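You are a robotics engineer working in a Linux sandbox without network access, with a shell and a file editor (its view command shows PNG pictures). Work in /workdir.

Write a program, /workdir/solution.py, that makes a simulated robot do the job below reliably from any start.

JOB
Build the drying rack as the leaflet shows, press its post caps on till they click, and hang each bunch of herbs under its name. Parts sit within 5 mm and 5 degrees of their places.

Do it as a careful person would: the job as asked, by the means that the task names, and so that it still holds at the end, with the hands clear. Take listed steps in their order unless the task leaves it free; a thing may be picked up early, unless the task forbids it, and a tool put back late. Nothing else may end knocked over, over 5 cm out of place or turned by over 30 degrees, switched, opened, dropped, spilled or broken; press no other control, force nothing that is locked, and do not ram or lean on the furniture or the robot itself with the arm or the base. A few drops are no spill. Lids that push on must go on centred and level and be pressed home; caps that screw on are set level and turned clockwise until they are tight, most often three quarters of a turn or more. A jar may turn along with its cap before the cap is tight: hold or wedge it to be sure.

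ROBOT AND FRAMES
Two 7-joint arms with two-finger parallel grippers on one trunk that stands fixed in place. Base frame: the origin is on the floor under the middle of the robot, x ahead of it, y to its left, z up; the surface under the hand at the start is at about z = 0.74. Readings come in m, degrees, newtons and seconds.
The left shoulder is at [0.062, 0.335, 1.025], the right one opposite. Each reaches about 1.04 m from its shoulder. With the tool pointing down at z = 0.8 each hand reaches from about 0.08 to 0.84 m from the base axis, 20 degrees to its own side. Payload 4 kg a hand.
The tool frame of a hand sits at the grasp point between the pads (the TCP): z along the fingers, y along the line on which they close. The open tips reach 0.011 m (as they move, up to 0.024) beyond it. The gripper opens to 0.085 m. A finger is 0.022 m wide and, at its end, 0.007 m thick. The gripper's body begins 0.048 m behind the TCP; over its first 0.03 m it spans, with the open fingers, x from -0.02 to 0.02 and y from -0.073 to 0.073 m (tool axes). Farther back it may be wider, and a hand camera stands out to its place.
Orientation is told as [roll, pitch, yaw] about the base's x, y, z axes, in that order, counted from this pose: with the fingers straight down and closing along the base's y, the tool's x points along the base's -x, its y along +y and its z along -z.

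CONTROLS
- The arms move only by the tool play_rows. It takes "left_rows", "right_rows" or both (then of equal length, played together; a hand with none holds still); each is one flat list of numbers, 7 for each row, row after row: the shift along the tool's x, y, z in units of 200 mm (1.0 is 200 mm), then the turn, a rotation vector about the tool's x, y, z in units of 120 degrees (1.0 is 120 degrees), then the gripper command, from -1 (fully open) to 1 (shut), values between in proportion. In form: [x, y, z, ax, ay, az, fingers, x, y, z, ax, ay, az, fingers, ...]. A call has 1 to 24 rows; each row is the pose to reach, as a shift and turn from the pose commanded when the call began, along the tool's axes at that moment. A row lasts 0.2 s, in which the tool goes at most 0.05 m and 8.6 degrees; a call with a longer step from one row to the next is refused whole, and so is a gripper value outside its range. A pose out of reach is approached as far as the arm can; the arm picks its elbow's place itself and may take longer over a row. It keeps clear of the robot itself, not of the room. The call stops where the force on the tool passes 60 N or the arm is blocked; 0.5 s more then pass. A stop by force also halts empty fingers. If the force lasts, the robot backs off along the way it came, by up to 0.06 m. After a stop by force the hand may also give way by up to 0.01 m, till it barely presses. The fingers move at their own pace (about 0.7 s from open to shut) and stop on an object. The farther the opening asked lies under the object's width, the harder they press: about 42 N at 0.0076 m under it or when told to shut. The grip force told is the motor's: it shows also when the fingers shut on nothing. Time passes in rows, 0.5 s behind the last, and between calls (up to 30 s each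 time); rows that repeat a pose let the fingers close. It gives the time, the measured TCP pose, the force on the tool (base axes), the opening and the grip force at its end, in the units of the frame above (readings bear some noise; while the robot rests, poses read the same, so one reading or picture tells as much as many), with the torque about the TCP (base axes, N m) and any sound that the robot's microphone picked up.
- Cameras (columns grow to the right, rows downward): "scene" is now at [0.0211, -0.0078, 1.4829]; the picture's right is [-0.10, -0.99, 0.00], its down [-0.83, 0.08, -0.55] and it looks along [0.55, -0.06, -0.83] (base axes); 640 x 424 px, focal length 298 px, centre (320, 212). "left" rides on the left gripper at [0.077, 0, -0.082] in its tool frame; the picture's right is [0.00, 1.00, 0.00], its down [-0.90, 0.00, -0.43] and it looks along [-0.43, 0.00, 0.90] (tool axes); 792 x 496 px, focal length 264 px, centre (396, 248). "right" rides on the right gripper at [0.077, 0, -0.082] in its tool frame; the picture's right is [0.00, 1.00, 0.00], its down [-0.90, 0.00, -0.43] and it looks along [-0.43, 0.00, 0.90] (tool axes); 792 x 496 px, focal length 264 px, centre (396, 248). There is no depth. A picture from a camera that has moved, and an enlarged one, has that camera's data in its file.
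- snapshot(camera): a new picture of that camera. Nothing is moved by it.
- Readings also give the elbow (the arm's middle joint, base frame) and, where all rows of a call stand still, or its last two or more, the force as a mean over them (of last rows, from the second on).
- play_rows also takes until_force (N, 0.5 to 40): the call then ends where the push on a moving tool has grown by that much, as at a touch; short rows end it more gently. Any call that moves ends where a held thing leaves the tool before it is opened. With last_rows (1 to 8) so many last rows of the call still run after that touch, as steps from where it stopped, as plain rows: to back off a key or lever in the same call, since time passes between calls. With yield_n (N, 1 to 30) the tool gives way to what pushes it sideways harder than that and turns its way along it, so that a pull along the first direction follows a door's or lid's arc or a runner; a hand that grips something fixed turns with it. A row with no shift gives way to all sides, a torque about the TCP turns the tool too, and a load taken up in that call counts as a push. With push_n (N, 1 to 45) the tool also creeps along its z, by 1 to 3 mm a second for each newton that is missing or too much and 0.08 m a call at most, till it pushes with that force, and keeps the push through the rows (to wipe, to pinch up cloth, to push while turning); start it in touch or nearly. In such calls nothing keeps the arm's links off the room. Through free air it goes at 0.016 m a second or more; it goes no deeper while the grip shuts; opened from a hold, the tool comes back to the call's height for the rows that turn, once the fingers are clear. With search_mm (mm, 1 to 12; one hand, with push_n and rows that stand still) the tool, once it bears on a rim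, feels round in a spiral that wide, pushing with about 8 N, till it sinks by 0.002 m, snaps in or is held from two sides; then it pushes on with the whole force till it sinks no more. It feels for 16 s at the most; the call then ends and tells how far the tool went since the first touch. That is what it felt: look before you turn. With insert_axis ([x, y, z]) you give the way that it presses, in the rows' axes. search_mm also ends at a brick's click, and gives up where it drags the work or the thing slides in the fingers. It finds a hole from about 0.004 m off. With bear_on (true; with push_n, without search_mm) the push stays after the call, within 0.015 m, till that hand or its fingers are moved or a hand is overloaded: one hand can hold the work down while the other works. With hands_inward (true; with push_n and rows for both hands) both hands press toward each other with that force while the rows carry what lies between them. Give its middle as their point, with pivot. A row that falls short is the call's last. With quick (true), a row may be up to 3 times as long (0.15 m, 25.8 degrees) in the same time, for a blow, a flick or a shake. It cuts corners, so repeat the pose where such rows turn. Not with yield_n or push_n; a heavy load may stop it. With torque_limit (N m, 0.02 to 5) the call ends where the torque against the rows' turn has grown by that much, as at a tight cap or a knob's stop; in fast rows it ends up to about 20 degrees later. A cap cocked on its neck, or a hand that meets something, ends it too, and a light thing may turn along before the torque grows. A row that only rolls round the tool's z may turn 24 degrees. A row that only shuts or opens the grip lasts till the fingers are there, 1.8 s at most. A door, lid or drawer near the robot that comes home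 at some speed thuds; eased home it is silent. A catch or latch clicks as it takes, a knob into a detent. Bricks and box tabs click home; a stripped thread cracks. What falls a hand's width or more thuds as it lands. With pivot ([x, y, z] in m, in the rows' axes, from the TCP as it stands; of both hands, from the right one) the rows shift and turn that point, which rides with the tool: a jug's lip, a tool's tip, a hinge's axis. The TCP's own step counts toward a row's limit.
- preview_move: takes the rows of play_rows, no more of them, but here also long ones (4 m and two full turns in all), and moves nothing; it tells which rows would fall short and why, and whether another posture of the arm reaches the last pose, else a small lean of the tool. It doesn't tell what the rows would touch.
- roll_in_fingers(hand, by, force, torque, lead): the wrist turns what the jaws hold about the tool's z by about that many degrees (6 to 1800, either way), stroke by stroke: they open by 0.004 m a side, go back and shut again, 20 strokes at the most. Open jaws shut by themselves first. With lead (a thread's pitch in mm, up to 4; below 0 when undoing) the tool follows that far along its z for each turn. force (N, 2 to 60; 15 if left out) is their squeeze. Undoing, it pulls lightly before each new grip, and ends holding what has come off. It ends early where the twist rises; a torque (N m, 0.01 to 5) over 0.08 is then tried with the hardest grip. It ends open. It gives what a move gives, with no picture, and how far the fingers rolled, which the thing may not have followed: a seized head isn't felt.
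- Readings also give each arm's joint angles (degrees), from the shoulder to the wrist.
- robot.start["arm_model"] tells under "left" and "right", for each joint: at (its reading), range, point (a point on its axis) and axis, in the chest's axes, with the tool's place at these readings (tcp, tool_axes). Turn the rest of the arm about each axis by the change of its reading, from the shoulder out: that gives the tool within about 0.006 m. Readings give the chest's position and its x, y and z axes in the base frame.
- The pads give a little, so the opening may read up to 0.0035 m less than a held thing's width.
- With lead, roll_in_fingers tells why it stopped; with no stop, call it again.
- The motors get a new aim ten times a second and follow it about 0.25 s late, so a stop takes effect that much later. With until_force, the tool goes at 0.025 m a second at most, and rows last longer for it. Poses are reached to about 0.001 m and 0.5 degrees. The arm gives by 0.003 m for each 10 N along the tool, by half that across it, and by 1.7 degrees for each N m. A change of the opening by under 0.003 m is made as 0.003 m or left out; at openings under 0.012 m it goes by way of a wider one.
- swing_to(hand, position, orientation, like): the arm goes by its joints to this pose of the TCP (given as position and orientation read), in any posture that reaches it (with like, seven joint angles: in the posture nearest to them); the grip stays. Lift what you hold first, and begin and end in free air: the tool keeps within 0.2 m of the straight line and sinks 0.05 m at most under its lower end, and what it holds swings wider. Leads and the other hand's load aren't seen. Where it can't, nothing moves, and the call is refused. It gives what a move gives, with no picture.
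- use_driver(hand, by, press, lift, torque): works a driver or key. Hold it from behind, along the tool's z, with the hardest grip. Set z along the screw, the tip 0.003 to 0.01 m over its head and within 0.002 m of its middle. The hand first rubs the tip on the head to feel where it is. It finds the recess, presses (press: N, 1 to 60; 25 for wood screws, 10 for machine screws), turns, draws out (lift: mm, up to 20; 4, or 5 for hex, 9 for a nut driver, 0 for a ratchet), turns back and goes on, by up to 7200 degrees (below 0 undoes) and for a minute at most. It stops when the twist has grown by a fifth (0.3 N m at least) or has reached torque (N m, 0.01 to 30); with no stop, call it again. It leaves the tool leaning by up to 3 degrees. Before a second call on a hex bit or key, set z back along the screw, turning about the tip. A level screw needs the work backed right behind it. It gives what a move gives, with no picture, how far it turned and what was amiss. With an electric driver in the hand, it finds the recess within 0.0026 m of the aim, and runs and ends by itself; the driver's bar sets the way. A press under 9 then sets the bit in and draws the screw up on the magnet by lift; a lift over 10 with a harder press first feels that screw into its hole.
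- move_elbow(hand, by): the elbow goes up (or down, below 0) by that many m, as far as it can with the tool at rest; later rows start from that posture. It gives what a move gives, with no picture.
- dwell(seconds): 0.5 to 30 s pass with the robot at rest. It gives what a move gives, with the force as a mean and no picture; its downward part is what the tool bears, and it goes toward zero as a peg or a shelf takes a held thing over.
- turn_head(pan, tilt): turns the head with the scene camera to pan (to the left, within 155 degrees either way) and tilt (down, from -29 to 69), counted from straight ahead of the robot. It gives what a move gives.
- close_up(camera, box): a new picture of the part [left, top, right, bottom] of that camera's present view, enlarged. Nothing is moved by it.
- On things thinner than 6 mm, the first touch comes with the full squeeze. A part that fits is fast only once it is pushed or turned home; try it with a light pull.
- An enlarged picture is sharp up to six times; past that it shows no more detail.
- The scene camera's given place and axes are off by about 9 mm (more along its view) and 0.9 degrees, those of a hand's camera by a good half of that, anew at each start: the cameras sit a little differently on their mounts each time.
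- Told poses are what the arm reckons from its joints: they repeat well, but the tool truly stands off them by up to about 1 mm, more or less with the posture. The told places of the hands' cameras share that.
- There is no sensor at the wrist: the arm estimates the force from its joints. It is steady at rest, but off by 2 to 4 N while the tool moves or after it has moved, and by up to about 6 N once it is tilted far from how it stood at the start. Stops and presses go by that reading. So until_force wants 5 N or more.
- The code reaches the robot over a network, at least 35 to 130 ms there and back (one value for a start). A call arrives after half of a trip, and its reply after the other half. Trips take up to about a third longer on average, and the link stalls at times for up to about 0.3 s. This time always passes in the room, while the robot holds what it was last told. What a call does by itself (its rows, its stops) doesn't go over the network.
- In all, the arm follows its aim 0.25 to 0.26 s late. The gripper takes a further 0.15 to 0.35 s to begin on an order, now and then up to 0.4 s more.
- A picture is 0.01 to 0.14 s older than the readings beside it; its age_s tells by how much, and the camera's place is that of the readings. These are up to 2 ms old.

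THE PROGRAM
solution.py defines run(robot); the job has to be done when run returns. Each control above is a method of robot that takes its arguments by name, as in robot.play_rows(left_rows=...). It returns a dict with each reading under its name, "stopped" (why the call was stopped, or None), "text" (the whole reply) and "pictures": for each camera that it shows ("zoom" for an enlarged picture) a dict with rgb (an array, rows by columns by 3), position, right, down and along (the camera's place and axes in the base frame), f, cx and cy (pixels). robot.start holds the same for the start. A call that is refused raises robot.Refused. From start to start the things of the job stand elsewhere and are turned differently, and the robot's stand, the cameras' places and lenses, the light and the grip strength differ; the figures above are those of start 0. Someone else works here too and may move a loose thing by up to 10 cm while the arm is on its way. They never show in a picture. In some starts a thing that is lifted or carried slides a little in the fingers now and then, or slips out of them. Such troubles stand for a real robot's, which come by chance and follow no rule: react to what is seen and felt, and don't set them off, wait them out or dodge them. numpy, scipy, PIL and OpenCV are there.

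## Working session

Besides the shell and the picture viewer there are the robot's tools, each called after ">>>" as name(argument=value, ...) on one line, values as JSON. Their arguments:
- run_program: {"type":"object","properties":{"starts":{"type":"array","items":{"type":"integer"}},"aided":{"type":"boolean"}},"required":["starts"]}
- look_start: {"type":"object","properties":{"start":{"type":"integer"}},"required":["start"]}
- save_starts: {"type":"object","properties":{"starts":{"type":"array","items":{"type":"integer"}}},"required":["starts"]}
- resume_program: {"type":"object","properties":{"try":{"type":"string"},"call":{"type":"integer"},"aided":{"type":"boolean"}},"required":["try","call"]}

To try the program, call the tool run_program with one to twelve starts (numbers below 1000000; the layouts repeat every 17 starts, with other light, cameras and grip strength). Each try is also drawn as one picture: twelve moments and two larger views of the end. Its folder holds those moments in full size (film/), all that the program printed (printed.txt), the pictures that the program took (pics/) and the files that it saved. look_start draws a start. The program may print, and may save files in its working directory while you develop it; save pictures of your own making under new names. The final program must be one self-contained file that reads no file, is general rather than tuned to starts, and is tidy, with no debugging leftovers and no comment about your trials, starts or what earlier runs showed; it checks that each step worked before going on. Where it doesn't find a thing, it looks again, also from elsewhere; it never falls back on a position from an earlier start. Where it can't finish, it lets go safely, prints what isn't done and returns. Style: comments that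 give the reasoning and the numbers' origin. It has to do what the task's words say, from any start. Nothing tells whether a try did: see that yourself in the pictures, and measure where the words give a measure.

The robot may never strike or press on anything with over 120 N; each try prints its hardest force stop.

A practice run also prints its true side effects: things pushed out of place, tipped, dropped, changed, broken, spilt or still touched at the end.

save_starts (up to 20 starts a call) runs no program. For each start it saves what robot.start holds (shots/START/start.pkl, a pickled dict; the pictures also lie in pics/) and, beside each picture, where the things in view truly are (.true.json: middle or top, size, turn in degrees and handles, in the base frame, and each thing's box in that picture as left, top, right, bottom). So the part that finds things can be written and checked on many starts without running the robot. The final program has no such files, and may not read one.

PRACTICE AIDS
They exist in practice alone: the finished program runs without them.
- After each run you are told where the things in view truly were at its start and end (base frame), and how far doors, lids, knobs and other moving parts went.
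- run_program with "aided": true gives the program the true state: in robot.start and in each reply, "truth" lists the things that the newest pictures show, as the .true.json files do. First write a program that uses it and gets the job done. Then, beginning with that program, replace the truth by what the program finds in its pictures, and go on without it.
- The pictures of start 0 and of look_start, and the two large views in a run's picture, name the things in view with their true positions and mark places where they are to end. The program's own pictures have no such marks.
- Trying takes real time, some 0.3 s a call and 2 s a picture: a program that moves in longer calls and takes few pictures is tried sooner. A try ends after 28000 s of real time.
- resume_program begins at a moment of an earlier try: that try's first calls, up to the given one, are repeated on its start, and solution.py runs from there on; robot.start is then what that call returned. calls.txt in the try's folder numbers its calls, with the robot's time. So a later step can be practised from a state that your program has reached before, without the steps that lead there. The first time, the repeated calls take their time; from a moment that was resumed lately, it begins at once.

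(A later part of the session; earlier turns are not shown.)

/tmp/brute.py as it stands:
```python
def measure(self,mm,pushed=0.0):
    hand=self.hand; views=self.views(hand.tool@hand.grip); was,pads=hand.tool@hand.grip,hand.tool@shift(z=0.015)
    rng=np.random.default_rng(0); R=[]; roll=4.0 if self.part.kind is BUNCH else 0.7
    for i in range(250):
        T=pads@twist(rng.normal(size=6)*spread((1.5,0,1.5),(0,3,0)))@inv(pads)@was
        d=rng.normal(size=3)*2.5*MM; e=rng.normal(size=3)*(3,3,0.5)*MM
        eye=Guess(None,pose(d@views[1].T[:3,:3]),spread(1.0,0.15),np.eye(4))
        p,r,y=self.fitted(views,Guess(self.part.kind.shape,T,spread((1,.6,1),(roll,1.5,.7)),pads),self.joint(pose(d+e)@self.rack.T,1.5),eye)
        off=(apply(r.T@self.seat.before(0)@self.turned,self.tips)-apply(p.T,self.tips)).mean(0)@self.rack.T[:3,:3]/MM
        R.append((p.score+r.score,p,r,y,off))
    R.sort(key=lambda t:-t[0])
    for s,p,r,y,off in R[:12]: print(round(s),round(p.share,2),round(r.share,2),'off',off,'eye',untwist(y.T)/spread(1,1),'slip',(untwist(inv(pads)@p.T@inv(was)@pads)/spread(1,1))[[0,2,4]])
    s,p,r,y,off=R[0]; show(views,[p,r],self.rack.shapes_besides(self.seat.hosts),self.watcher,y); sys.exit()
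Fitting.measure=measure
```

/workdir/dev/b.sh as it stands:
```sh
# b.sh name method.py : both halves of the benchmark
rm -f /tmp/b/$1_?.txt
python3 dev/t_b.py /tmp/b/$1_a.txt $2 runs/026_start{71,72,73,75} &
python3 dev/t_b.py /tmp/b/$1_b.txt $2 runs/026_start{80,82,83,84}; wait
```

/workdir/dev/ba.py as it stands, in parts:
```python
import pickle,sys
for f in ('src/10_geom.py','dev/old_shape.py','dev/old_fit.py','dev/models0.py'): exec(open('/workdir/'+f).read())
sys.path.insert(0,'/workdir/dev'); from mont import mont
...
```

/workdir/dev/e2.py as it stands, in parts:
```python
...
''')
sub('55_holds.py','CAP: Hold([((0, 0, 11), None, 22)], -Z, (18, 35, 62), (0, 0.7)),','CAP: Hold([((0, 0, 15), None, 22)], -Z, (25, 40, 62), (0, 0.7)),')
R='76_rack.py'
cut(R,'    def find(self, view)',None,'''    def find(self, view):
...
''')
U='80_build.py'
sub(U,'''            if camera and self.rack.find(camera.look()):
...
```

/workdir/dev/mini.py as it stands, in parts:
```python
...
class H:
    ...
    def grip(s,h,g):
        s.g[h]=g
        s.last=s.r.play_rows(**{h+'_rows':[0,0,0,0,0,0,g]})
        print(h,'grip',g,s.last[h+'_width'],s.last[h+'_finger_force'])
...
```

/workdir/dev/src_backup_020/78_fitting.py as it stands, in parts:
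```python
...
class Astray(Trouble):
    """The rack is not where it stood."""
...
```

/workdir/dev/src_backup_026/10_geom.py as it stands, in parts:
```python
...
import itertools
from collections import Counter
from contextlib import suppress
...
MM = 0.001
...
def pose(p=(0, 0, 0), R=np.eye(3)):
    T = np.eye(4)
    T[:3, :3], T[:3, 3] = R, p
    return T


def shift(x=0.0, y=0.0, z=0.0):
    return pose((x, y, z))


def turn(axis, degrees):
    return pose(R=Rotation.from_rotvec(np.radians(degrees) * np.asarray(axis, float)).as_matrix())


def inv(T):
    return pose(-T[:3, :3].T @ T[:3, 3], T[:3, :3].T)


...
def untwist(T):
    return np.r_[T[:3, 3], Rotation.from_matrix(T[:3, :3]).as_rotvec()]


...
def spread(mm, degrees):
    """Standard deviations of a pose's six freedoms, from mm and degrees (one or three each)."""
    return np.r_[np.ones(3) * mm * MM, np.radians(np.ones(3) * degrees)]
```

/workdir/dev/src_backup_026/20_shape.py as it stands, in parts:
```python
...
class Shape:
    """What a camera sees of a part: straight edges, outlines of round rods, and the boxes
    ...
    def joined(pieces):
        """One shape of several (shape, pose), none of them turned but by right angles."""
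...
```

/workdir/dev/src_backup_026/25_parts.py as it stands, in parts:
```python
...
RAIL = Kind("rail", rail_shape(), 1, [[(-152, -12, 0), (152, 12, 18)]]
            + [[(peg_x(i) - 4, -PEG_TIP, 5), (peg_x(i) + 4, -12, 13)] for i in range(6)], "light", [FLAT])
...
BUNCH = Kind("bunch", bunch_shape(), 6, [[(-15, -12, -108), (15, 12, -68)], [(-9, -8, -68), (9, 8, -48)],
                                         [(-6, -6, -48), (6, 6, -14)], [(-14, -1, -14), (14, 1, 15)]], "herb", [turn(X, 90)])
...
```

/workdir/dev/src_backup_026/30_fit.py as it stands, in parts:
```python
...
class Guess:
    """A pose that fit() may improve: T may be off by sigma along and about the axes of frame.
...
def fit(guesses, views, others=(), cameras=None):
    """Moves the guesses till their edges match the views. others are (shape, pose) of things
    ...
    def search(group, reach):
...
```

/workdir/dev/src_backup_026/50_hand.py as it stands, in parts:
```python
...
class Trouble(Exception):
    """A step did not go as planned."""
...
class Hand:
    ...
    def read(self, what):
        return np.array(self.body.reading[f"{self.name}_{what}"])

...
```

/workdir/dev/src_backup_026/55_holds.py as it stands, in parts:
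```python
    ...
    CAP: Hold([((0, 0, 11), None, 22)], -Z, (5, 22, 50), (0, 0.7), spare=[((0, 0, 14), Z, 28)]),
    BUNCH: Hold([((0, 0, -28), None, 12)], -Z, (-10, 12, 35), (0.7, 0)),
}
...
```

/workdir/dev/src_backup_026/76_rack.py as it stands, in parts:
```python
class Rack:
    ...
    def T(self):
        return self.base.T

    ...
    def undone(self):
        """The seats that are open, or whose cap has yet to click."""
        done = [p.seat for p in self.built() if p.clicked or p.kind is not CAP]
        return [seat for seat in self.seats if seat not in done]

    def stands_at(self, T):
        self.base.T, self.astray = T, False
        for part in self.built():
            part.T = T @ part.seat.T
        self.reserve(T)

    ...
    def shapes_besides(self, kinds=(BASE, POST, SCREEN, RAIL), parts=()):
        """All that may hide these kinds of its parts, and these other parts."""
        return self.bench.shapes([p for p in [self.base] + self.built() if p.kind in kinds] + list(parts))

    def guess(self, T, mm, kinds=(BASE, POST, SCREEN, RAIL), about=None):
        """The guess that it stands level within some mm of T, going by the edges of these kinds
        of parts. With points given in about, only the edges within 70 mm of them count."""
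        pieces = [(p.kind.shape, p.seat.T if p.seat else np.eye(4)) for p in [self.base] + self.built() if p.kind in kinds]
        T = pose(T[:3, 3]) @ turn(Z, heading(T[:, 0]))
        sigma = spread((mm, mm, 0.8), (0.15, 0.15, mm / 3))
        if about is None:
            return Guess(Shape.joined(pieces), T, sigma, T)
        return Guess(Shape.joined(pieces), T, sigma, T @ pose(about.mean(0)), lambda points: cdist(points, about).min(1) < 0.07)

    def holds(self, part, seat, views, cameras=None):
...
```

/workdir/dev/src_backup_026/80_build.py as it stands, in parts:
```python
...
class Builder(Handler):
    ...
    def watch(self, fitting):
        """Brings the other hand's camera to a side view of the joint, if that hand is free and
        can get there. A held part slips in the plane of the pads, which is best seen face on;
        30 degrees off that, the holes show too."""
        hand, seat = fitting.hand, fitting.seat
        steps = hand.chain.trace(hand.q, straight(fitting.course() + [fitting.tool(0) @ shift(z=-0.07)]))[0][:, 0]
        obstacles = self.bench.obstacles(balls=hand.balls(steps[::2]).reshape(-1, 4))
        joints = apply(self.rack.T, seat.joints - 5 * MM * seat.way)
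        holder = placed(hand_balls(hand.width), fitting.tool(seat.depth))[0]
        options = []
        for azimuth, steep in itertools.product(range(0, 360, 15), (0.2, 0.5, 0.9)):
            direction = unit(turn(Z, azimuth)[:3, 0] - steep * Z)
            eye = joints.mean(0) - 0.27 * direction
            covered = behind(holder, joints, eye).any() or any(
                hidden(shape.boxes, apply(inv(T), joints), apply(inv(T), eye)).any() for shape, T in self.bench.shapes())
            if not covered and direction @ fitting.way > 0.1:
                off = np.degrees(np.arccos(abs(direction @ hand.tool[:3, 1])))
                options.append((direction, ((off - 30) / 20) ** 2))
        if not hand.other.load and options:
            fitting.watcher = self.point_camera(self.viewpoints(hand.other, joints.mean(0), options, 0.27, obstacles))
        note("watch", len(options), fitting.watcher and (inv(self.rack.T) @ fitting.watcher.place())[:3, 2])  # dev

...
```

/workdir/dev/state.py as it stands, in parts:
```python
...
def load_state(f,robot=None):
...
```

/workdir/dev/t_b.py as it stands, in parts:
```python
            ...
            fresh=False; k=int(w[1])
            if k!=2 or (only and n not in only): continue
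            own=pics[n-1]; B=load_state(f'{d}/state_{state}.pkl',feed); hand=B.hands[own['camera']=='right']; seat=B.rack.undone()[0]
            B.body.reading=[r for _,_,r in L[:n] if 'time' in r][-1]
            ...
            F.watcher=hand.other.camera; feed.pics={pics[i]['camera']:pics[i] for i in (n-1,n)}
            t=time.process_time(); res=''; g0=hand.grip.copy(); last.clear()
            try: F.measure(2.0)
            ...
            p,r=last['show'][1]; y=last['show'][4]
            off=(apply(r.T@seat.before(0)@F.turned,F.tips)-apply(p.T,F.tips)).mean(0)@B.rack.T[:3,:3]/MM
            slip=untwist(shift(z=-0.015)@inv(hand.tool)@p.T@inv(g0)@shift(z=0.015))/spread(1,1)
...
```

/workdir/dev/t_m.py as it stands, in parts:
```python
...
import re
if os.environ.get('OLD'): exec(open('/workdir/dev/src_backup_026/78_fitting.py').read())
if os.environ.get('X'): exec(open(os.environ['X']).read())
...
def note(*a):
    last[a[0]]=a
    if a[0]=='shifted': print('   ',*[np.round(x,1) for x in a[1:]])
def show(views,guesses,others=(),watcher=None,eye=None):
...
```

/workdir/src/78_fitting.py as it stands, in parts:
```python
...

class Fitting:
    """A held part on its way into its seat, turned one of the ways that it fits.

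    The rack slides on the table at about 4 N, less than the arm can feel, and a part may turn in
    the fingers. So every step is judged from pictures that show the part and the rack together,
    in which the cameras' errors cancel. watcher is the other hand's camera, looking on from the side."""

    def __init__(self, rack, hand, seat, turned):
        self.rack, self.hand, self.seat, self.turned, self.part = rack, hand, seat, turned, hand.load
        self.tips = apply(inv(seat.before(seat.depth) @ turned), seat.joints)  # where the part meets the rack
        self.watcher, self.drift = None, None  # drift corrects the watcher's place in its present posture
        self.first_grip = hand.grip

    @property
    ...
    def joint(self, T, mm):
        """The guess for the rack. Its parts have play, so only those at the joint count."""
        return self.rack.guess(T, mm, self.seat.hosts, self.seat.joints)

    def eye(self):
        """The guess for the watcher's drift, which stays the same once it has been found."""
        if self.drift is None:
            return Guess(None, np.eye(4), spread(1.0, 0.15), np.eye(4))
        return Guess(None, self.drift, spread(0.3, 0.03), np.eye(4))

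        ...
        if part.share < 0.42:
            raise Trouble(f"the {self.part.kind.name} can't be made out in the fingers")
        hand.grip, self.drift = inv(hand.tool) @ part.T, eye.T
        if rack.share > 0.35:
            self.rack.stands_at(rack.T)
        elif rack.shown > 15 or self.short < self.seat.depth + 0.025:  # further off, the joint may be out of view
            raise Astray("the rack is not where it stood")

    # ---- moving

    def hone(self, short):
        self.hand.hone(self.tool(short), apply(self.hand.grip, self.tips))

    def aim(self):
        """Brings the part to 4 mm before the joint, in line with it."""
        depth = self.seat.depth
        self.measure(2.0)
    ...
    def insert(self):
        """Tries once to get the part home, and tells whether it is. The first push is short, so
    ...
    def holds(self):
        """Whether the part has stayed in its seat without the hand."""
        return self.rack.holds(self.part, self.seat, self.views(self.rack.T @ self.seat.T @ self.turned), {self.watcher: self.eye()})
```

```bash
cd /workdir && bash dev/b.sh g /tmp/b/g.py; python3 dev/cmp_b.py -v g
```

```text
g 131 err>1,1.5,2.5: [13, 5, 1] mean 0.46 ds -4.4 ds<-15 3 t 5.1
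   71 242 key 0.81 0.87 129 | brute 0.82 0.87 132 d [-0.4 -0.3  1.4] eye [2.3 1.  3.4] [2.6 1.3 2.8] slip [ 8.7 -5.1  0. ] [ 9.2 -5.8  0. ]
   72 505 bunch 0.79 0.88 142 | brute 0.75 0.89 144 d [-0.3  0.7  4.8] eye [2.  0.4 0.3] [ 3.3 -0.3  1.2] slip [ 3.8  2.1 -1.9] [-0.8  0.3  1.9]
   72 575 bunch 0.62 0.81 126 | brute 0.72 0.79 136 d [-1.   0.9 -2.2] eye [1.3 0.6 0.2] [ 1.1  2.7 -1.6] slip [-0.4  0.9  0.2] [-1.2  3.8  2.4]
   80 536 bunch 0.7 0.77 110 | brute 0.69 0.78 130 d [-0.2  1.2 -1.5] eye [-0.2 -0.6  0.3] [-1.1 -1.   1.9] slip [0.1 2.6 2.4] [-1.4  3.5  0. ]
   82 276 key 0.8 0.82 95 | brute 0.77 0.9 105 d [0.  0.8 1.5] eye [ 1.4 -0.1  1.4] [ 0.6 -1.2  2.8] slip [ 0.4 -0.7  0.1] [ 1.3 -1.5 -0.6]
   82 307 screen 0.67 0.62 76 | brute 0.68 0.73 80 d [ 0.8 -2.   0.6] eye [-1.6  1.3 -1.9] [-2.3  0.5 -0.4] slip [0.4 0.1 0.1] [0.5 0.1 0. ]
   83 349 screen 0.68 0.75 72 | brute 0.65 0.75 82 d [-1.1  0.9  0.5] eye [-2.4  0.7 -3.8] [-4.5  1.1 -4.1] slip [-0.2 -0.3 -0. ] [ 0.3  1.5 -0. ]
   83 684 bunch 0.68 0.84 171 | brute 0.7 0.84 181 d [1.4 0.3 0.6] eye [ 2.1  0.8 -0.4] [2.1 0.7 0.6] slip [-1.7  3.4  0.5] [-1.   4.1  0.8]
```

```bash
cd /workdir && (PIC=g python3 dev/t_b.py /tmp/x.txt /tmp/b/g.py runs/026_start72:505,575 & PIC=b python3 dev/t_b.py /tmp/x.txt /tmp/b/brute.py runs/026_start72:505,575; wait); python3 - <<'EOF'
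import cv2,numpy as np
ims=[cv2.imread(f'/tmp/fit_{m}_505.jpg') for m in 'gb']
cv2.imwrite('/workdir/pics/m.png',np.vstack(ims)); print(ims[0].shape)
EOF
```

```text
(496, 1584, 3)
```

View /workdir/pics/m.png

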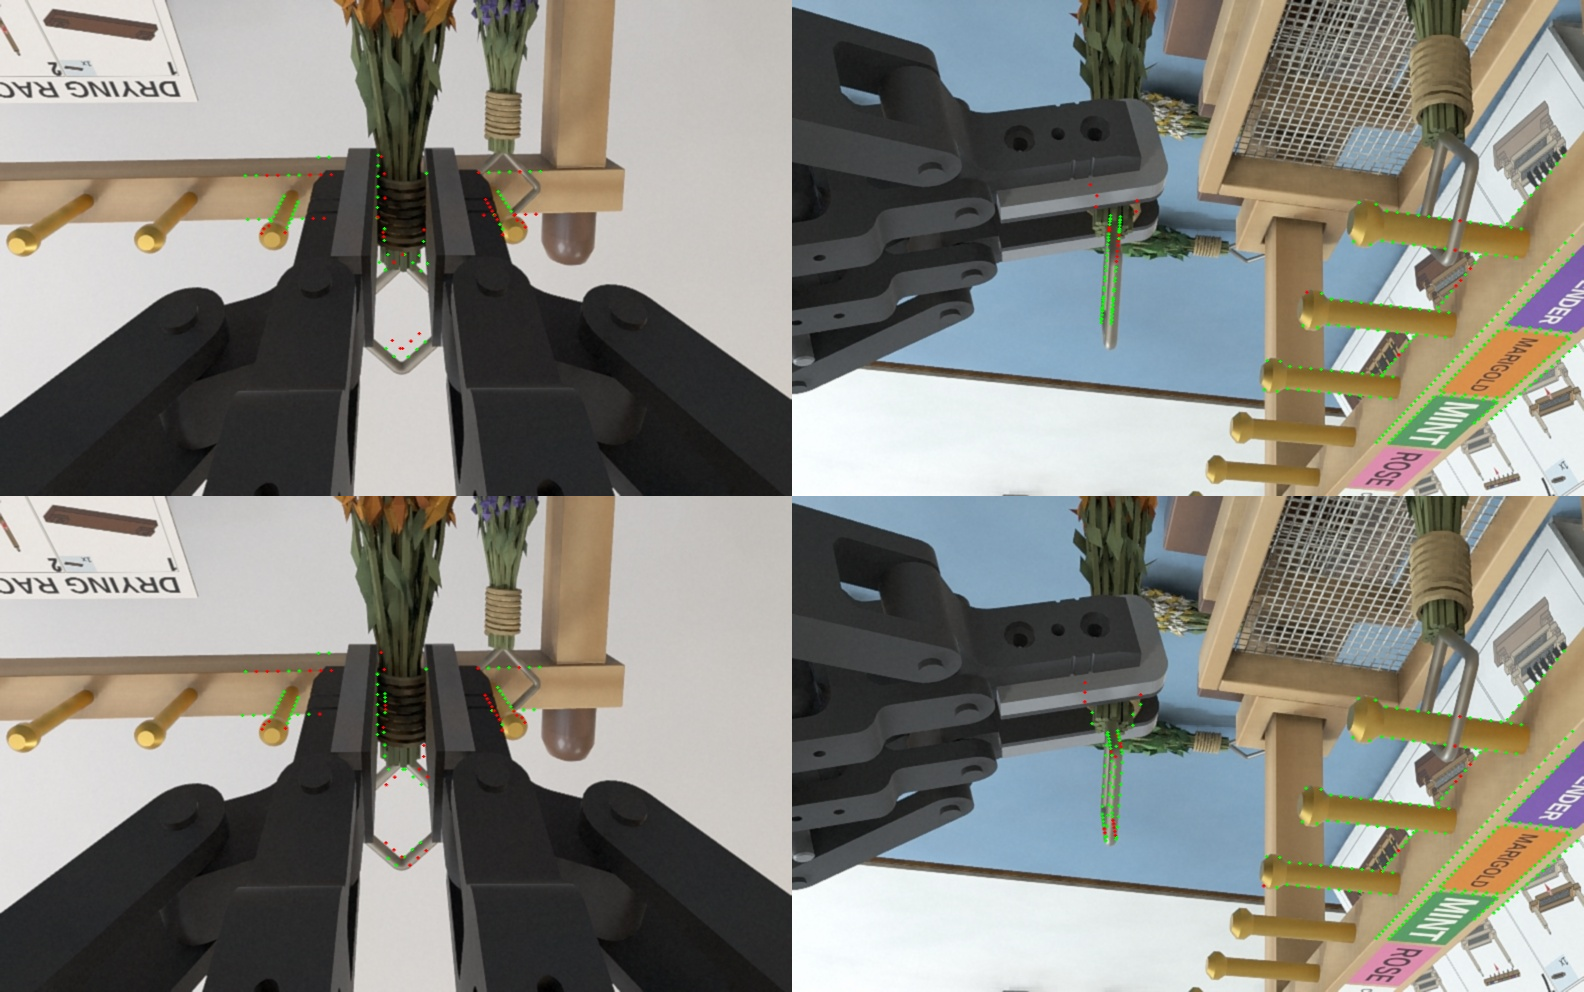

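```bash
cd /workdir && python3 - <<'EOF'
import re,glob,collections,numpy as np
S=collections.defaultdict(list)
for f in sorted(glob.glob('/workdir/runs/026_start*/notes.txt')):
    name=None
    for l in open(f):
        m=re.search(r'\] fill the (.*?) (left|right) [\d.]+ \[',l)
        if m: name=re.search('post|key|screen|rail|cap|bunch',m.group(1)).group(0)
        m=re.search(r'\] watch (\d+) \[(.*?)\]',l)
        if m: S[name].append(np.array(m.group(2).split(),float))
for k,v in S.items():
    v=np.array(v); w=v[:,1] if k in('key','bunch') else -v[:,2]
    print(k,len(v),'along way',np.sort(w).round(2)[::max(1,len(v)//12)],'down',np.sort(-v[:,2]).round(2)[::max(1,len(v)//12)])
EOF
sed -n 1,60p dev/t_sim.py; cat dev/states.txt
```

```text
post 16 along way [0.28 0.28 0.28 0.28 0.29 0.29 0.29 0.29 0.29 0.29 0.29 0.29 0.29 0.29
 0.44 0.44] down [0.28 0.28 0.28 0.28 0.29 0.29 0.29 0.29 0.29 0.29 0.29 0.29 0.29 0.29
 0.44 0.44]
key 33 along way [-0.04 -0.02 -0.    0.03  0.13  0.17  0.17  0.18  0.22  0.3   0.31  0.32
  0.34  0.34  0.37  0.4   0.47] down [0.02 0.03 0.28 0.28 0.28 0.28 0.28 0.29 0.29 0.29 0.29 0.29 0.29 0.44
 0.44 0.44 0.45]
screen 16 along way [0.02 0.19 0.19 0.27 0.28 0.43 0.43 0.43 0.43 0.43 0.44 0.44 0.44 0.44
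 0.44 0.44] down [0.02 0.19 0.19 0.27 0.28 0.43 0.43 0.43 0.43 0.43 0.44 0.44 0.44 0.44
 0.44 0.44]
rail 8 along way [0.28 0.28 0.28 0.44 0.44 0.44 0.44 0.44] down [0.28 0.28 0.28 0.44 0.44 0.44 0.44 0.44]
cap 16 along way [0.01 0.02 0.02 0.02 0.02 0.02 0.02 0.02 0.02 0.03 0.28 0.66 0.66 0.66
 0.66 0.66] down [0.01 0.02 0.02 0.02 0.02 0.02 0.02 0.02 0.02 0.03 0.28 0.66 0.66 0.66
 0.66 0.66]
bunch 43 along way [-0.07 -0.06 -0.04 -0.02  0.15  0.16  0.17  0.22  0.31  0.32  0.33  0.35
  0.39  0.4   0.53] down [0.02 0.03 0.28 0.28 0.29 0.29 0.29 0.29 0.29 0.29 0.29 0.44 0.44 0.44
 0.45]
"""plans a whole job from a state with all moves made true by fiat: finds dead ends in the planning"""
exec(open('/workdir/dev/replay.py').read())
import traceback
def fake(B):
    b=B.bench
    class R:
        class Refused(Exception): pass
        def __getattr__(s,n): raise End(n)
    B.body.robot=R()
    def setq(h,q):
        T=h.chain.forward(q)[0][0]; B.body.reading[h.name+'_joint angles']=list(q); h.tool=T
    def play(s,poses,**o):
        steps,strain=s.chain.trace(s.q,poses)
        if not np.isfinite(strain[0]): note('  (strained)',s.name,steps[-1,0])
        setq(s,steps[-1,0]); s.tool=poses[-1]
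        B.body.reading[s.name+'_width']=max(s.opening,s.want if getattr(s,'want',0) else 0)
    Hand.play=play
    Hand.swing=lambda s,q:setq(s,q)
    Hand.press=lambda s,w,m:True
    Camera.look=lambda s,p=None:s
    Handler.check=lambda s,h,p,felt=False:None
    take=Handler.take
    def t(s,part,grasp,then=None):
        grasp.hand.want=grasp.width; take(s,part,grasp,then)
    Handler.take=t
    lg=Hand.let_go
    def l(s): s.want=0; lg(s)
    Hand.let_go=l
    Rack.find=lambda s,v:s.T
    Rack.holds=lambda s,*a:True
    Fitting.holds=lambda s:True
    Fitting.measure=lambda s,*a,**k:None
    def ff(s): 
        base=s.rack.base; base.checked=True
        if base.T[:3,1]@base.middle<0: base.T=base.T@turn(Z,180)
    Builder.find_front=ff
class Stop(Exception): pass
tr=[0]; log=[]
def note(*a):
    if a[0] in('TROUBLE','aside','path','  (strained)') or (a[0]=='watch' and a[2] is None): log.append(' '.join(str(round(float(x),2) if isinstance(x,(float,np.floating)) else x) for x in a))
    if a[0]=='TROUBLE':
        tr[0]+=1
        if tr[0]>7: raise Stop()
def checkpoint(b): pass
def show(*a): pass
B=load_state(sys.argv[1]); fake(B); b=B.bench
for h in B.hands: h.want=h.gripped if h.load else 0
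if len(sys.argv)>2:  # someone moves a loose thing
    rng=np.random.default_rng(int(sys.argv[2]))
    for k in range(int(sys.argv[3]) if len(sys.argv)>3 else 1):
      for _ in range(500):
        p=rng.choice(b.resting()) if rng.random()>0.25 else b.of(BASE)[0]; a=rng.uniform(0,2*np.pi); r=rng.uniform(0.05,0.1)
        T=shift(r*np.cos(a),r*np.sin(a))@pose(p.middle)@turn(Z,rng.uniform(-5,5))@pose(-p.middle)@p.T
        o=b.plan.outline(p.kind,T,3*MM)
        if not (o&(~b.top|b.covered(b.resting([p]),0))).any(): log.append(f'moved {p.kind.name} {p.middle} by {r*np.cos(a):.2f},{r*np.sin(a):.2f}'); p.T=T; break
B.sited=False
t0=time.time()
try: B.work(); B.stand_down(); res='OK'
except (Stop,Trouble) as e: res=f'FAIL {e} at {B.rack.undone()[0].name}'; B.body.robot=None; dump_state(B,f'/tmp/fail_{sys.argv[2] if len(sys.argv)>2 else 0}.pkl')
except Exception: res='CRASH '+traceback.format_exc()
runs/023_start34/state_59.pkl
runs/025_start52/state_29.pkl
runs/023_start36/state_76.pkl
runs/019_start3/state_64.pkl
runs/025_start55/state_55.pkl
runs/023_start39/state_49.pkl
runs/023_start40/state_29.pkl
runs/025_start58/state_51.pkl
runs/023_start42/state_28.pkl
runs/025_start60/state_44.pkl
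runs/025_start61/state_49.pkl
runs/025_start62/state_59.pkl
runs/025_start63/state_32.pkl
runs/023_start47/state_48.pkl
runs/025_start48/state_48.pkl
runs/020_start32/state_62.pkl
runs/023_start50/state_47.pkl
```

```bash
cd /workdir && python3 - <<'EOF'
import sys
sys.path.insert(0,'/workdir/dev'); from ed import sub, cut
f='78_fitting.py'
sub(f,'''        self.first_grip = hand.grip
''','''        self.first_grip, self.random = hand.grip, np.random.default_rng(0)
''')
cut(f,'    def eye(self):','    # ---- moving','''    def eye(self, drift, mm=0.3):
        """The guess for the watcher's drift: within that many mm of this, or of none."""
        return Guess(None, np.eye(4) if drift is None else drift, spread(mm, 0.15 * mm), np.eye(4))

    def measure(self, mm, pushed=0.0):
        """Finds the grip and the rack anew. The rack's place is known to some mm, unless it has
        been pushed along. Edges have false rests, so the fit starts over from whatever may have
        happened, and a new result counts if it is clearly better."""
        hand, others = self.hand, self.rack.shapes_besides(self.seat.hosts)
        joints = self.seat.joints  # dev
        was, pads = hand.tool @ hand.grip, hand.tool @ shift(z=0.015)
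        views, drifting = self.views(was), 1.0 if self.drift is None else 0.3
        roll = 4.0 if self.part.kind is BUNCH else 0.7  # its round neck rolls between the pads

        def fitted(held, rack, eye, slid=0.8, turned=1.0):
            part = Guess(self.part.kind.shape, held, spread((slid, 0.6, slid), (roll, turned, 0.7)), pads)
            fit([part, rack], [copy.copy(view) for view in views], others, {self.watcher: eye})
            return Match(part, rack, eye, part.score + rack.score - np.sum((eye.T[:3, 3] / (3 * MM)) ** 2))

        def better(new, old):
            return new.score > old.score + 1 + 0.1 * abs(old.score)

        best = fitted(was, self.joint(self.rack.T, mm), self.eye(self.drift, drifting))
        for moved in np.arange(0, pushed + 4 * MM, 5 * MM):
            other = fitted(was, self.joint(pose(moved * self.way) @ self.rack.T, 4.0), self.eye(self.drift, drifting))
            best = other if better(other.rack, best.rack) else best
        for _ in range(3):
            for slip in SLIPS:
                other = fitted(pads @ slip @ inv(pads) @ was, self.joint(best.rack.T, mm), self.eye(best.eye.T), 2.0, 2.5)
                best = other if better(other.part, best.part) and other.score > best.score else best
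            if not self.watcher or self.short < self.seat.depth + 2 * MM:
                break
            # The two arms may disagree by some mm. One camera then matches only the part and the
            # other only the rack, till the rack and the watcher are shifted together.
            unshifted = best
            for move in self.random.normal(scale=2.5 * MM, size=(20, 3)):
                drift = pose(move @ views[1].T[:3, :3]) @ best.eye.T
                other = fitted(best.part.T, self.joint(pose(move) @ best.rack.T, 1.5), self.eye(drift, 1.0))
                best = other if other.score > best.score + 3 else best
            if best is unshifted:
                break
            note("shifted", unshifted.score, best.score)  # dev
        part, rack, eye, _ = fitted(best.part.T, self.joint(best.rack.T, 1.0), self.eye(best.eye.T))
        note("measure", len(views), part.share, rack.share, rack.shown, untwist(inv(pads) @ part.T @ inv(was) @ pads) / spread(1, 1),  # dev
             untwist(inv(self.rack.T @ pose(joints.mean(0))) @ rack.T @ pose(joints.mean(0))) / spread(1, 1), untwist(eye.T)[:3] / MM)  # dev
        show(views, [part, rack], others, self.watcher, eye)  # dev
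        if part.share < 0.42:
            raise Trouble(f"the {self.part.kind.name} can't be made out in the fingers")
        hand.grip, self.drift = inv(hand.tool) @ part.T, eye.T
        if rack.share > 0.35:
            self.rack.stands_at(rack.T)
        elif rack.shown > 15 or self.short < self.seat.depth + 0.025:  # further off, the joint may be out of view
            raise Astray("the rack is not where it stood")

''')
sub(f,'''class Fitting:
''','''Match = namedtuple("Match", "part rack eye score")  # guesses that were fitted together
# The pads fix a part's place across them; along them it may have turned and slid.
SLIPS = [turn(Y, angle) for angle in (0, 5, -5, 10, -10, 15, -15, 20, -20)] + [pose(6 * MM * way) for way in (-X, -Z, X, Z)]


class Fitting:
''')
sub(f,'{self.watcher: self.eye()})','{self.watcher: self.eye(self.drift)})')
sub('10_geom.py','from collections import Counter','from collections import Counter, namedtuple')
sub('80_build.py','''                options.append((direction, ((off - 30) / 20) ** 2))
''','''                edge_on = max(0, 0.5 - direction @ fitting.way) * (seat.kind is BUNCH)  # its loop has to show open
                options.append((direction, ((off - 30) / 20) ** 2 + (edge_on / 0.2) ** 2))
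''')
sub('55_holds.py','(-10, 12, 35), (0.7, 0)),','(-10, 12, 35), (2.5, 0)),')
EOF
sed -i "s/    if a\[0\]=='shifted': print.*/    if a[0]=='shifted': print('   ',*[np.round(x,1) for x in a[1:]])/" dev/t_m.py
bash dev/b.sh cur -; python3 dev/cmp_b.py -v cur
```

```text
cur 131 err>1,1.5,2.5: [25, 11, 5] mean 0.68 ds -4.3 ds<-15 1 t 6.8
   71 172 key 0.75 0.78 150 | brute 0.75 0.8 153 d [-1.6  0.1  0.2] eye [1.5 1.5 0.5] [2.7 0.4 0.7] slip [ 0.2 -0.2  3. ] [-0.2  0.3  2.8]
   72 202 screen 0.74 0.77 112 | brute 0.74 0.78 115 d [ 2.6 -2.6  0. ] eye [-0.8  1.  -1.7] [-1.1  2.  -1.7] slip [-0.2 -0.4 -0. ] [-0.1 -0.2 -0.1]
   72 623 bunch 0.68 0.81 144 | brute 0.69 0.84 146 d [ 6.  -2.9 -0.1] eye [ 1.3 -2.8 -5.5] [ 0.6 -0.5  1.2] slip [-3.4  3.3 -0.2] [-3.4  2.7  1.1]
   72 677 bunch 0.72 0.68 89 | brute 0.78 0.66 101 d [0.7 0.2 1.8] eye [ 0.3 -0.5  3.2] [2.4 0.7 3.6] slip [-1.9  2.8 -1. ] [-0.5  0.7 -2. ]
   73 205 screen 0.75 0.74 106 | brute 0.76 0.72 109 d [ 0.8 -1.7  0.1] eye [-1.4  0.6 -1.8] [-2.8  0.4 -1.6] slip [ 0.3 -0.  -0. ] [ 0.3  0.3 -0. ]
   75 165 key 0.83 0.73 133 | brute 0.75 0.73 135 d [ 1.1  0.  -0.8] eye [1.7 1.2 0.7] [-0.2  0.1  1.3] slip [ 0.2 -0.1  0.1] [-0.3  0.3  0.4]
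   75 198 screen 0.73 0.71 122 | brute 0.73 0.74 129 d [ 2.  -2.3 -0.1] eye [ 0.6 -0.6 -0.3] [ 0.2 -2.5 -0.4] slip [ 0.5 -0.3 -0. ] [ 0.6  0.1 -0.1]
   75 345 screen 0.93 0.71 140 | brute 0.95 0.74 147 d [ 1.4 -0.5  0. ] eye [-0.6 -1.1 -0.4] [-1.1 -1.  -2.6] slip [ 0.3  0.3 -0. ] [2.4 0.2 0.1]
   80 216 screen 0.93 0.84 206 | brute 0.92 0.87 210 d [-0.7 -1.5  0.1] eye [-0.8 -0.8  0.1] [-1.4 -1.5  0.2] slip [ 0.1  0.  -0. ] [ 0.3  0.2 -0. ]
   80 334 screen 0.76 0.81 117 | brute 0.77 0.83 120 d [ 0.8 -1.2 -0.1] eye [-1.3 -1.2 -1.8] [-3.1 -0.5 -1.8] slip [-0.8 -0.4 -0. ] [-0.7  0.1 -0.1]
   82 195 screen 0.68 0.61 80 | brute 0.66 0.67 87 d [ 2.6 -3.6  0.4] eye [-0.9  1.  -2. ] [-2.   0.3 -1. ] slip [ 0.4 -0.   0. ] [ 0.2  0.1 -0. ]
   82 307 screen 0.66 0.61 76 | brute 0.68 0.73 80 d [ 1.3 -3.   0.6] eye [-1.5  1.3 -1.9] [-2.3  0.5 -0.4] slip [0.4 0.1 0.1] [0.5 0.1 0. ]
   82 483 bunch 0.7 0.79 123 | brute 0.7 0.8 129 d [ 0.1 -2.4  1.4] eye [-0.6  0.3  0.6] [ 0.5 -0.8  1.9] slip [-1.9  2.5 -1.9] [-1.1  0.2 -3.3]
   83 200 screen 0.69 0.7 81 | brute 0.7 0.73 84 d [ 1.4 -1.6  0. ] eye [-0.5 -0.  -2.3] [-1.9  0.1 -2.4] slip [-0.1 -1.1  0.1] [-0.1 -0.8  0.1]
   84 128 key 0.78 0.73 127 | brute 0.82 0.75 124 d [-1.3  0.1  0.4] eye [ 2.6 -0.4  2.3] [2.  0.  2.4] slip [-0.   0.8 -0.5] [ 0.1  0.5 -0.7]
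   84 197 screen 0.79 0.72 119 | brute 0.8 0.72 121 d [ 0.9 -1.5 -0.1] eye [-0.5 -1.7 -1.5] [-1.1 -1.5 -1.6] slip [ 0.3 -0.1 -0. ] [ 0.4  0.1 -0.1]
```

```bash
cd /workdir && grep -h screen /tmp/b/g_a.txt | cut -c1-150; echo; grep -h screen /tmp/b/cur_a.txt | cut -c1-150; echo; grep -h screen /tmp/b/brute_a.txt | cut -c1-150
```

```text
026_start71 206 screen 0.92 333 0.78 91 133.9 24.1 1.2 -2.0 -252.7 -1.0 -0.1 0.2 0.0 -0.1 -0.2 0.4 0.2 -0.2 -0.0 -0.3 -0.3 6.6 # 
026_start71 345 screen 0.74 365 0.84 91 90.1 28.9 0.8 -2.8 -210.9 -0.4 -0.4 0.8 0.0 -0.2 0.0 -0.2 -0.1 -0.4 0.6 0.0 0.3 3.8 # 
026_start72 202 screen 0.75 344 0.76 91 87.9 23.9 0.3 -0.3 -249.7 -0.8 1.0 -1.7 0.1 0.1 0.2 -0.2 0.3 -0.4 -0.2 -0.0 -0.2 9.5 # 
026_start72 312 screen 0.77 327 0.71 76 76.1 21.1 1.7 -5.6 -209.3 -0.2 -0.7 0.1 -0.0 -0.1 0.1 0.0 -0.2 -0.7 0.3 0.0 -0.0 6.3 # 
026_start73 205 screen 0.75 331 0.75 85 86.0 20.2 0.5 -0.7 -249.7 -1.7 -0.3 -1.5 -0.0 0.3 0.0 0.3 0.2 -0.0 -0.1 -0.1 -0.1 5.8 # 
026_start73 337 screen 0.75 331 0.74 85 80.3 21.8 1.7 -2.4 -210.3 -1.5 0.5 -1.8 0.1 0.2 0.0 0.3 0.3 -0.4 -0.2 -0.1 -0.2 5.9 # 
026_start75 198 screen 0.73 491 0.71 107 100.7 21.4 -0.1 -3.2 -249.7 0.6 -0.6 -0.3 -0.1 0.0 -0.1 0.5 0.1 -0.3 -0.3 -0.0 -0.1 3.5 # 
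026_start75 345 screen 0.92 324 0.75 77 124.2 16.7 -0.4 -2.0 -208.4 0.1 -0.0 -0.6 0.1 0.0 0.2 -0.1 0.1 0.1 0.2 -0.1 -0.1 3.0 # 

026_start71 206 screen 0.91 332 0.74 92 132.5 22.7 0.5 -3.7 -252.6 -1.3 -0.5 -0.3 0.0 -0.1 -0.1 0.5 0.2 -0.1 0.1 -0.3 -0.3 4.3 # 
026_start71 345 screen 0.74 366 0.82 91 87.9 28.1 1.2 -3.9 -210.8 -0.9 -0.5 0.7 0.0 -0.1 0.0 -0.2 -0.1 -0.6 0.7 -0.0 0.3 8.7 # 
026_start72 202 screen 0.74 344 0.77 91 87.7 24.0 2.7 -2.9 -249.6 -0.8 1.0 -1.7 0.1 0.1 0.2 -0.2 0.3 -0.4 -0.2 -0.0 -0.2 12.1 # 
026_start72 312 screen 0.75 327 0.71 76 76.7 20.8 2.0 -6.3 -209.4 0.1 -1.5 0.1 -0.0 -0.1 0.1 -0.7 -0.2 -0.5 0.3 0.0 -0.0 8.0 # 
026_start73 205 screen 0.75 332 0.74 85 86.1 19.4 1.6 -2.6 -249.4 -1.4 0.6 -1.8 0.1 0.2 -0.1 0.3 0.2 -0.0 -0.1 -0.0 -0.1 11.5 # 
026_start73 337 screen 0.75 328 0.74 85 78.9 21.8 2.1 -3.0 -210.3 -1.5 0.5 -1.8 0.1 0.2 0.0 0.3 0.3 -0.4 -0.2 -0.1 -0.1 7.5 # 
026_start75 198 screen 0.73 491 0.71 107 100.0 21.5 1.5 -5.3 -249.7 0.6 -0.6 -0.3 -0.1 0.0 -0.1 0.5 0.1 -0.3 -0.3 -0.0 -0.1 4.9 # 
026_start75 345 screen 0.93 325 0.71 77 124.1 15.5 0.3 -2.5 -208.5 -0.6 -1.1 -0.4 -0.0 0.1 0.3 0.3 0.0 0.3 0.1 -0.0 -0.1 7.4 # 

026_start71 206 screen 0.92 334 0.77 93 135.5 24.2 0.1 -2.5 -252.7 -1.6 -1.7 -0.8 -0.1 -0.0 -0.2 0.3 0.2 0.0 -0.0 -0.2 -0.2 15.5 # 
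026_start71 345 screen 0.75 365 0.84 91 93.8 28.9 1.1 -3.2 -210.6 1.1 -0.6 0.4 -0.0 -0.5 -0.0 -0.2 -0.1 0.1 0.3 0.1 0.2 15.7 # 
026_start72 202 screen 0.74 345 0.78 91 90.9 23.9 0.1 -0.3 -249.6 -1.1 2.0 -1.7 0.2 0.1 0.3 -0.1 0.3 -0.2 -0.0 -0.1 -0.2 13.5 # 
026_start72 312 screen 0.77 328 0.71 76 79.1 20.9 1.9 -5.3 -209.5 0.8 -0.4 0.4 -0.0 -0.3 0.0 0.5 -0.2 -0.5 0.1 -0.0 0.0 12.6 # 
026_start73 205 screen 0.76 333 0.72 85 89.6 19.8 0.8 -0.9 -249.5 -2.8 0.4 -1.6 0.0 0.4 0.1 0.3 0.2 0.3 0.2 -0.0 -0.1 14.6 # 
026_start73 337 screen 0.76 338 0.74 85 87.5 21.9 1.7 -2.3 -210.3 -3.3 0.4 -1.7 0.0 0.5 0.1 0.4 0.4 0.2 0.2 -0.1 -0.1 14.7 # 
026_start75 198 screen 0.73 489 0.74 107 105.6 23.4 -0.5 -3.0 -249.6 0.2 -2.5 -0.4 -0.5 0.1 -0.1 0.6 0.2 0.1 0.0 -0.1 -0.0 16.4 # 
026_start75 345 screen 0.95 326 0.74 78 130.9 16.1 -1.1 -2.0 -208.5 -1.1 -1.0 -2.6 0.3 0.1 0.4 2.4 0.0 0.2 -0.0 0.1 -0.1 13.3 # 
```

```bash
cd /workdir && python3 - <<'EOF'
import sys
sys.path.insert(0,'/workdir/dev'); from ed import sub, cut
sub('76_rack.py','''        of parts. With points given in about, only the edges within 70 mm of them count."""''','''        of parts. With points given in about, it turns about them, and since its joints have play,
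        only the edges within 70 mm of them count, unless they all belong to one part."""''')
sub('76_rack.py','''        return Guess(Shape.joined(pieces), T, sigma, T @ pose(about.mean(0)), lambda points: cdist(points, about).min(1) < 0.07)
''','''        near = None if kinds == (RAIL,) else lambda points: cdist(points, about).min(1) < 0.07
        return Guess(Shape.joined(pieces), T, sigma, T @ pose(about.mean(0)), near)
''')
s=open('dev/t_b.py').read()
s=s.replace("g0=hand.grip.copy();","g0=hand.grip.copy(); R_=B.rack.T[:3,:3].copy();").replace(".mean(0)@B.rack.T[:3,:3]/MM",".mean(0)@R_/MM").replace("if k!=2 or (only and n not in only): continue","if k!=2 or (only and n not in only): continue\n            if os.environ.get('KIND') and load_state(f'{d}/state_{state}.pkl',feed).rack.undone()[0].kind.name!=os.environ['KIND']: continue")
open('dev/t_b.py','w').write(s)
EOF
KIND=bunch bash dev/b.sh wide -; python3 dev/cmp_b.py -v wide;  cat /tmp/b/wide_*.txt | cut -c10-140
```

```text
wide 43 err>1,1.5,2.5: [2, 2, 1] mean 0.47 ds 82.3 ds<-15 0 t 8.7
   72 575 bunch 0.63 0.77 236 | brute 0.72 0.79 136 d [-0.8  0.6 -2.1] eye [ 2.5  1.3 -0.7] [ 1.1  2.7 -1.6] slip [-0.3  1.2  0.5] [-1.2  3.8  2.4]
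   72 677 bunch 0.73 0.61 121 | brute 0.78 0.66 101 d [ 5.8 -2.1  3.2] eye [-0.6 -0.1 -0.7] [2.4 0.7 3.6] slip [-2.3  3.5 -1.1] [-0.5  0.7 -2. ]
71 524 bunch 0.75 130 0.78 725 31.4 195.1 1.4 58.7 5.1 3.7 -0.6 1.5 0.0 -0.3 0.2 -1.6 -0.4 4.5 -1.9 -0.1 1.2 10.0 # 
72 474 bunch 0.72 140 0.78 621 27.8 152.0 0.5 59.2 5.0 1.2 1.0 -0.9 -0.0 0.1 -0.0 -1.7 -0.2 0.4 3.2 -4.5 -0.3 9.7 # 
72 505 bunch 0.79 104 0.91 611 28.3 226.8 0.0 62.4 -0.8 3.7 -0.9 1.1 -0.3 -0.2 0.1 -1.2 -1.3 0.4 -0.5 1.7 -1.5 9.6 # 
72 539 bunch 0.75 134 0.83 901 29.7 241.6 -0.2 55.6 4.4 1.2 -0.4 -0.5 -0.3 0.1 0.2 -2.2 0.7 4.1 -1.1 -1.3 -0.9 16.5 # 
72 575 bunch 0.63 124 0.77 863 16.3 220.2 0.1 59.2 -0.1 2.5 1.3 -0.7 0.1 -0.0 -0.3 -0.3 -0.1 1.2 -1.9 0.5 0.4 11.3 # 
72 623 bunch 0.80 101 0.87 615 30.6 205.9 -4.2 54.6 -2.5 0.6 0.3 1.0 0.1 -0.1 0.4 -4.4 -0.0 1.8 -1.3 4.5 -0.7 14.3 # 
72 677 bunch 0.73 117 0.61 776 22.9 98.1 -0.1 56.8 3.4 -0.6 -0.1 -0.7 0.1 0.0 0.3 -2.3 0.2 3.5 -1.0 -1.1 -0.2 5.5 # 
73 545 bunch 0.75 147 0.81 636 36.3 176.0 0.2 59.0 3.1 0.5 1.0 0.4 -0.0 -0.1 0.2 -1.9 -0.2 2.6 -0.7 -3.3 0.3 14.9 # 
73 575 bunch 0.74 100 0.94 664 30.8 286.3 -0.1 60.0 -1.4 1.6 0.9 0.7 -0.1 -0.1 0.1 -1.4 0.1 1.1 -2.7 1.1 0.3 10.0 # 
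73 613 bunch 0.76 144 0.83 949 36.9 282.7 0.5 54.0 0.5 1.7 0.1 0.9 -0.1 -0.1 0.1 -2.5 -0.2 3.7 -1.8 -3.2 0.2 11.9 # 
73 646 bunch 0.81 133 0.86 906 29.6 307.0 0.3 56.8 1.4 0.8 0.3 0.9 -0.1 0.1 0.0 -1.7 0.3 3.1 -2.2 -0.8 0.2 6.0 # 
73 687 bunch 0.69 137 0.69 743 29.6 157.5 -0.6 53.9 1.8 -0.4 2.3 2.8 0.2 0.3 -0.5 -2.1 0.8 3.7 -2.8 -0.4 -1.3 10.7 # 
73 721 bunch 0.78 132 0.76 624 31.7 180.3 0.8 55.4 3.5 0.9 0.7 1.1 -0.1 0.0 -0.2 -2.3 -0.3 3.4 2.5 -1.2 0.1 5.1 # 
75 531 bunch 0.70 138 0.78 626 29.9 173.8 0.5 55.2 3.0 -0.2 -0.3 1.7 -0.1 -0.1 -0.1 -2.7 -0.0 4.4 -2.1 -3.1 0.6 9.9 # 
75 562 bunch 0.71 141 0.82 799 28.6 246.5 -1.4 56.3 1.6 -0.5 -1.4 2.6 -0.2 0.1 0.0 -1.6 0.2 4.1 3.0 2.0 -0.8 15.9 # 
75 592 bunch 0.73 140 0.78 893 26.1 238.9 1.0 55.8 2.9 -0.2 -0.4 1.8 -0.1 -0.0 -0.1 -1.1 -0.0 1.4 5.3 -2.6 0.1 5.8 # 
75 622 bunch 0.79 132 0.81 870 30.7 260.2 0.1 58.8 2.3 -0.3 -0.7 1.9 -0.1 0.1 -0.0 -0.8 0.3 3.2 -0.5 1.3 0.4 5.5 # 
75 659 bunch 0.73 138 0.77 777 26.2 214.6 0.0 56.6 3.5 -0.3 0.9 2.2 -0.1 -0.1 -0.3 -2.2 -0.5 3.5 3.4 -0.5 1.1 5.3 # 
75 692 bunch 0.74 136 0.75 583 28.9 169.0 -2.4 57.3 0.8 -1.1 0.3 2.6 0.1 0.2 -0.3 -0.8 0.4 3.2 -0.5 1.4 0.1 8.8 # 
80 504 bunch 0.75 142 0.82 631 35.2 188.5 0.0 55.7 2.5 0.7 -1.1 2.0 -0.1 0.1 0.1 -2.2 -0.3 4.0 -0.4 -2.7 0.6 9.6 # 
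80 536 bunch 0.72 122 0.77 786 26.3 210.0 1.2 56.9 3.0 -0.4 -0.8 -0.3 0.1 -0.1 0.1 -1.2 -0.1 3.1 0.8 0.0 0.1 5.6 # 
80 584 bunch 0.69 134 0.84 919 31.0 289.7 0.6 58.3 4.1 1.1 -0.5 0.2 -0.1 0.1 -0.1 -1.1 -0.4 3.0 0.4 0.6 0.9 11.1 # 
80 616 bunch 0.74 137 0.82 889 34.4 253.9 -0.8 56.5 0.5 0.9 -0.2 0.2 -0.0 0.1 -0.1 -1.2 -0.3 3.6 0.1 0.9 0.9 5.9 # 
80 660 bunch 0.75 134 0.84 776 32.9 234.4 0.6 58.6 1.9 0.8 -0.4 0.9 -0.0 0.1 -0.0 -0.9 -0.3 2.7 0.8 0.6 0.7 5.6 # 
80 697 bunch 0.68 142 0.81 637 27.8 189.6 0.5 56.3 1.7 1.2 -0.6 -0.0 -0.1 0.2 -0.1 -1.4 0.1 3.5 1.0 -0.3 0.0 5.2 # 
82 483 bunch 0.61 144 0.76 653 19.0 155.9 0.1 57.4 2.8 0.4 0.1 1.2 -0.2 0.1 0.1 -1.6 -0.1 1.7 5.7 -4.0 -0.3 10.2 # 
82 516 bunch 0.76 128 0.70 910 28.0 163.4 0.2 60.5 1.1 0.5 -0.5 2.7 -0.1 0.1 0.1 -0.6 0.4 2.4 -2.6 0.6 1.0 11.6 # 
82 547 bunch 0.60 136 0.77 915 14.2 223.7 -1.4 55.5 2.3 0.8 -0.5 1.9 -0.2 0.1 -0.1 -2.5 0.1 4.9 -1.6 -1.8 0.4 11.6 # 
82 577 bunch 0.71 136 0.79 888 27.7 222.3 -0.5 57.9 1.3 0.5 0.4 1.3 -0.1 0.1 -0.2 -0.8 -0.2 3.7 0.5 1.5 1.1 6.0 # 
82 626 bunch 0.74 101 0.77 631 19.8 174.5 1.3 55.0 -1.9 -0.0 -0.0 0.6 0.1 0.2 0.4 -3.9 0.0 4.1 1.0 -0.6 -0.4 5.1 # 
82 661 bunch 0.75 132 0.80 591 27.9 169.5 0.9 58.0 3.1 0.2 0.8 2.0 -0.1 0.1 -0.2 -1.2 0.5 4.7 -2.0 1.2 0.7 4.8 # 
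83 531 bunch 0.67 126 0.79 740 27.6 206.6 1.4 56.8 3.2 0.7 -1.6 -0.2 0.2 0.1 0.2 -2.4 0.1 3.6 -3.2 -1.8 0.5 9.9 # 
83 561 bunch 0.75 119 0.77 788 26.3 215.7 1.8 57.5 4.0 0.1 -2.1 -0.1 0.2 0.1 0.1 -1.7 -0.2 3.8 -2.3 0.3 0.6 10.4 # 
83 591 bunch 0.70 126 0.77 841 26.0 220.5 0.6 55.7 2.5 -0.0 -3.2 0.4 0.1 0.2 0.2 -2.0 -0.1 3.8 -2.8 -1.2 1.1 10.9 # 
83 621 bunch 0.80 129 0.79 881 25.4 239.5 1.1 57.3 1.9 2.3 0.5 0.9 -0.1 0.1 -0.2 -0.7 -0.3 3.3 0.5 1.6 0.7 5.8 # 
83 654 bunch 0.68 138 0.79 824 19.1 237.8 0.3 55.5 3.2 2.1 0.4 -0.2 -0.1 0.2 -0.2 -1.7 -0.3 4.7 0.3 1.1 -0.2 5.7 # 
83 684 bunch 0.73 135 0.82 634 26.2 202.3 -0.6 57.2 2.3 2.3 0.7 0.1 -0.1 0.1 -0.2 -0.9 0.1 4.0 0.9 0.8 0.4 5.3 # 
84 536 bunch 0.74 137 0.74 764 31.4 202.9 -0.6 56.0 1.1 0.3 0.5 0.3 -0.0 -0.0 0.0 -1.3 0.1 3.0 1.0 -0.0 0.1 5.6 # 
84 572 bunch 0.70 122 0.73 793 27.8 214.1 -0.3 56.1 2.0 -0.2 -0.2 0.8 0.1 0.0 0.1 -2.0 -0.6 4.7 0.5 0.9 1.1 10.9 # 
84 608 bunch 0.70 132 0.74 840 24.6 208.2 -0.3 54.1 3.0 -0.2 -2.2 0.4 -0.1 -0.0 0.1 -2.8 0.1 4.3 -2.4 -2.3 -0.5 15.7 # 
84 639 bunch 0.71 119 0.76 757 22.4 199.4 -0.4 56.6 2.2 -0.4 -0.7 0.2 0.0 0.0 0.0 -2.0 -0.3 3.7 0.4 -1.0 0.7 5.1 # 
84 684 bunch 0.64 130 0.72 641 15.8 149.1 0.4 58.5 1.7 0.4 -0.7 0.3 -0.1 0.0 -0.1 -1.5 -1.0 2.0 4.2 2.7 -0.0 4.7 # 
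84 724 bunch 0.75 118 0.79 467 26.0 118.1 -0.5 56.4 2.0 0.5 -0.4 0.3 -0.0 -0.0 -0.1 -1.2 0.2 2.1 -0.3 -1.7 0.3 4.4 # 
```

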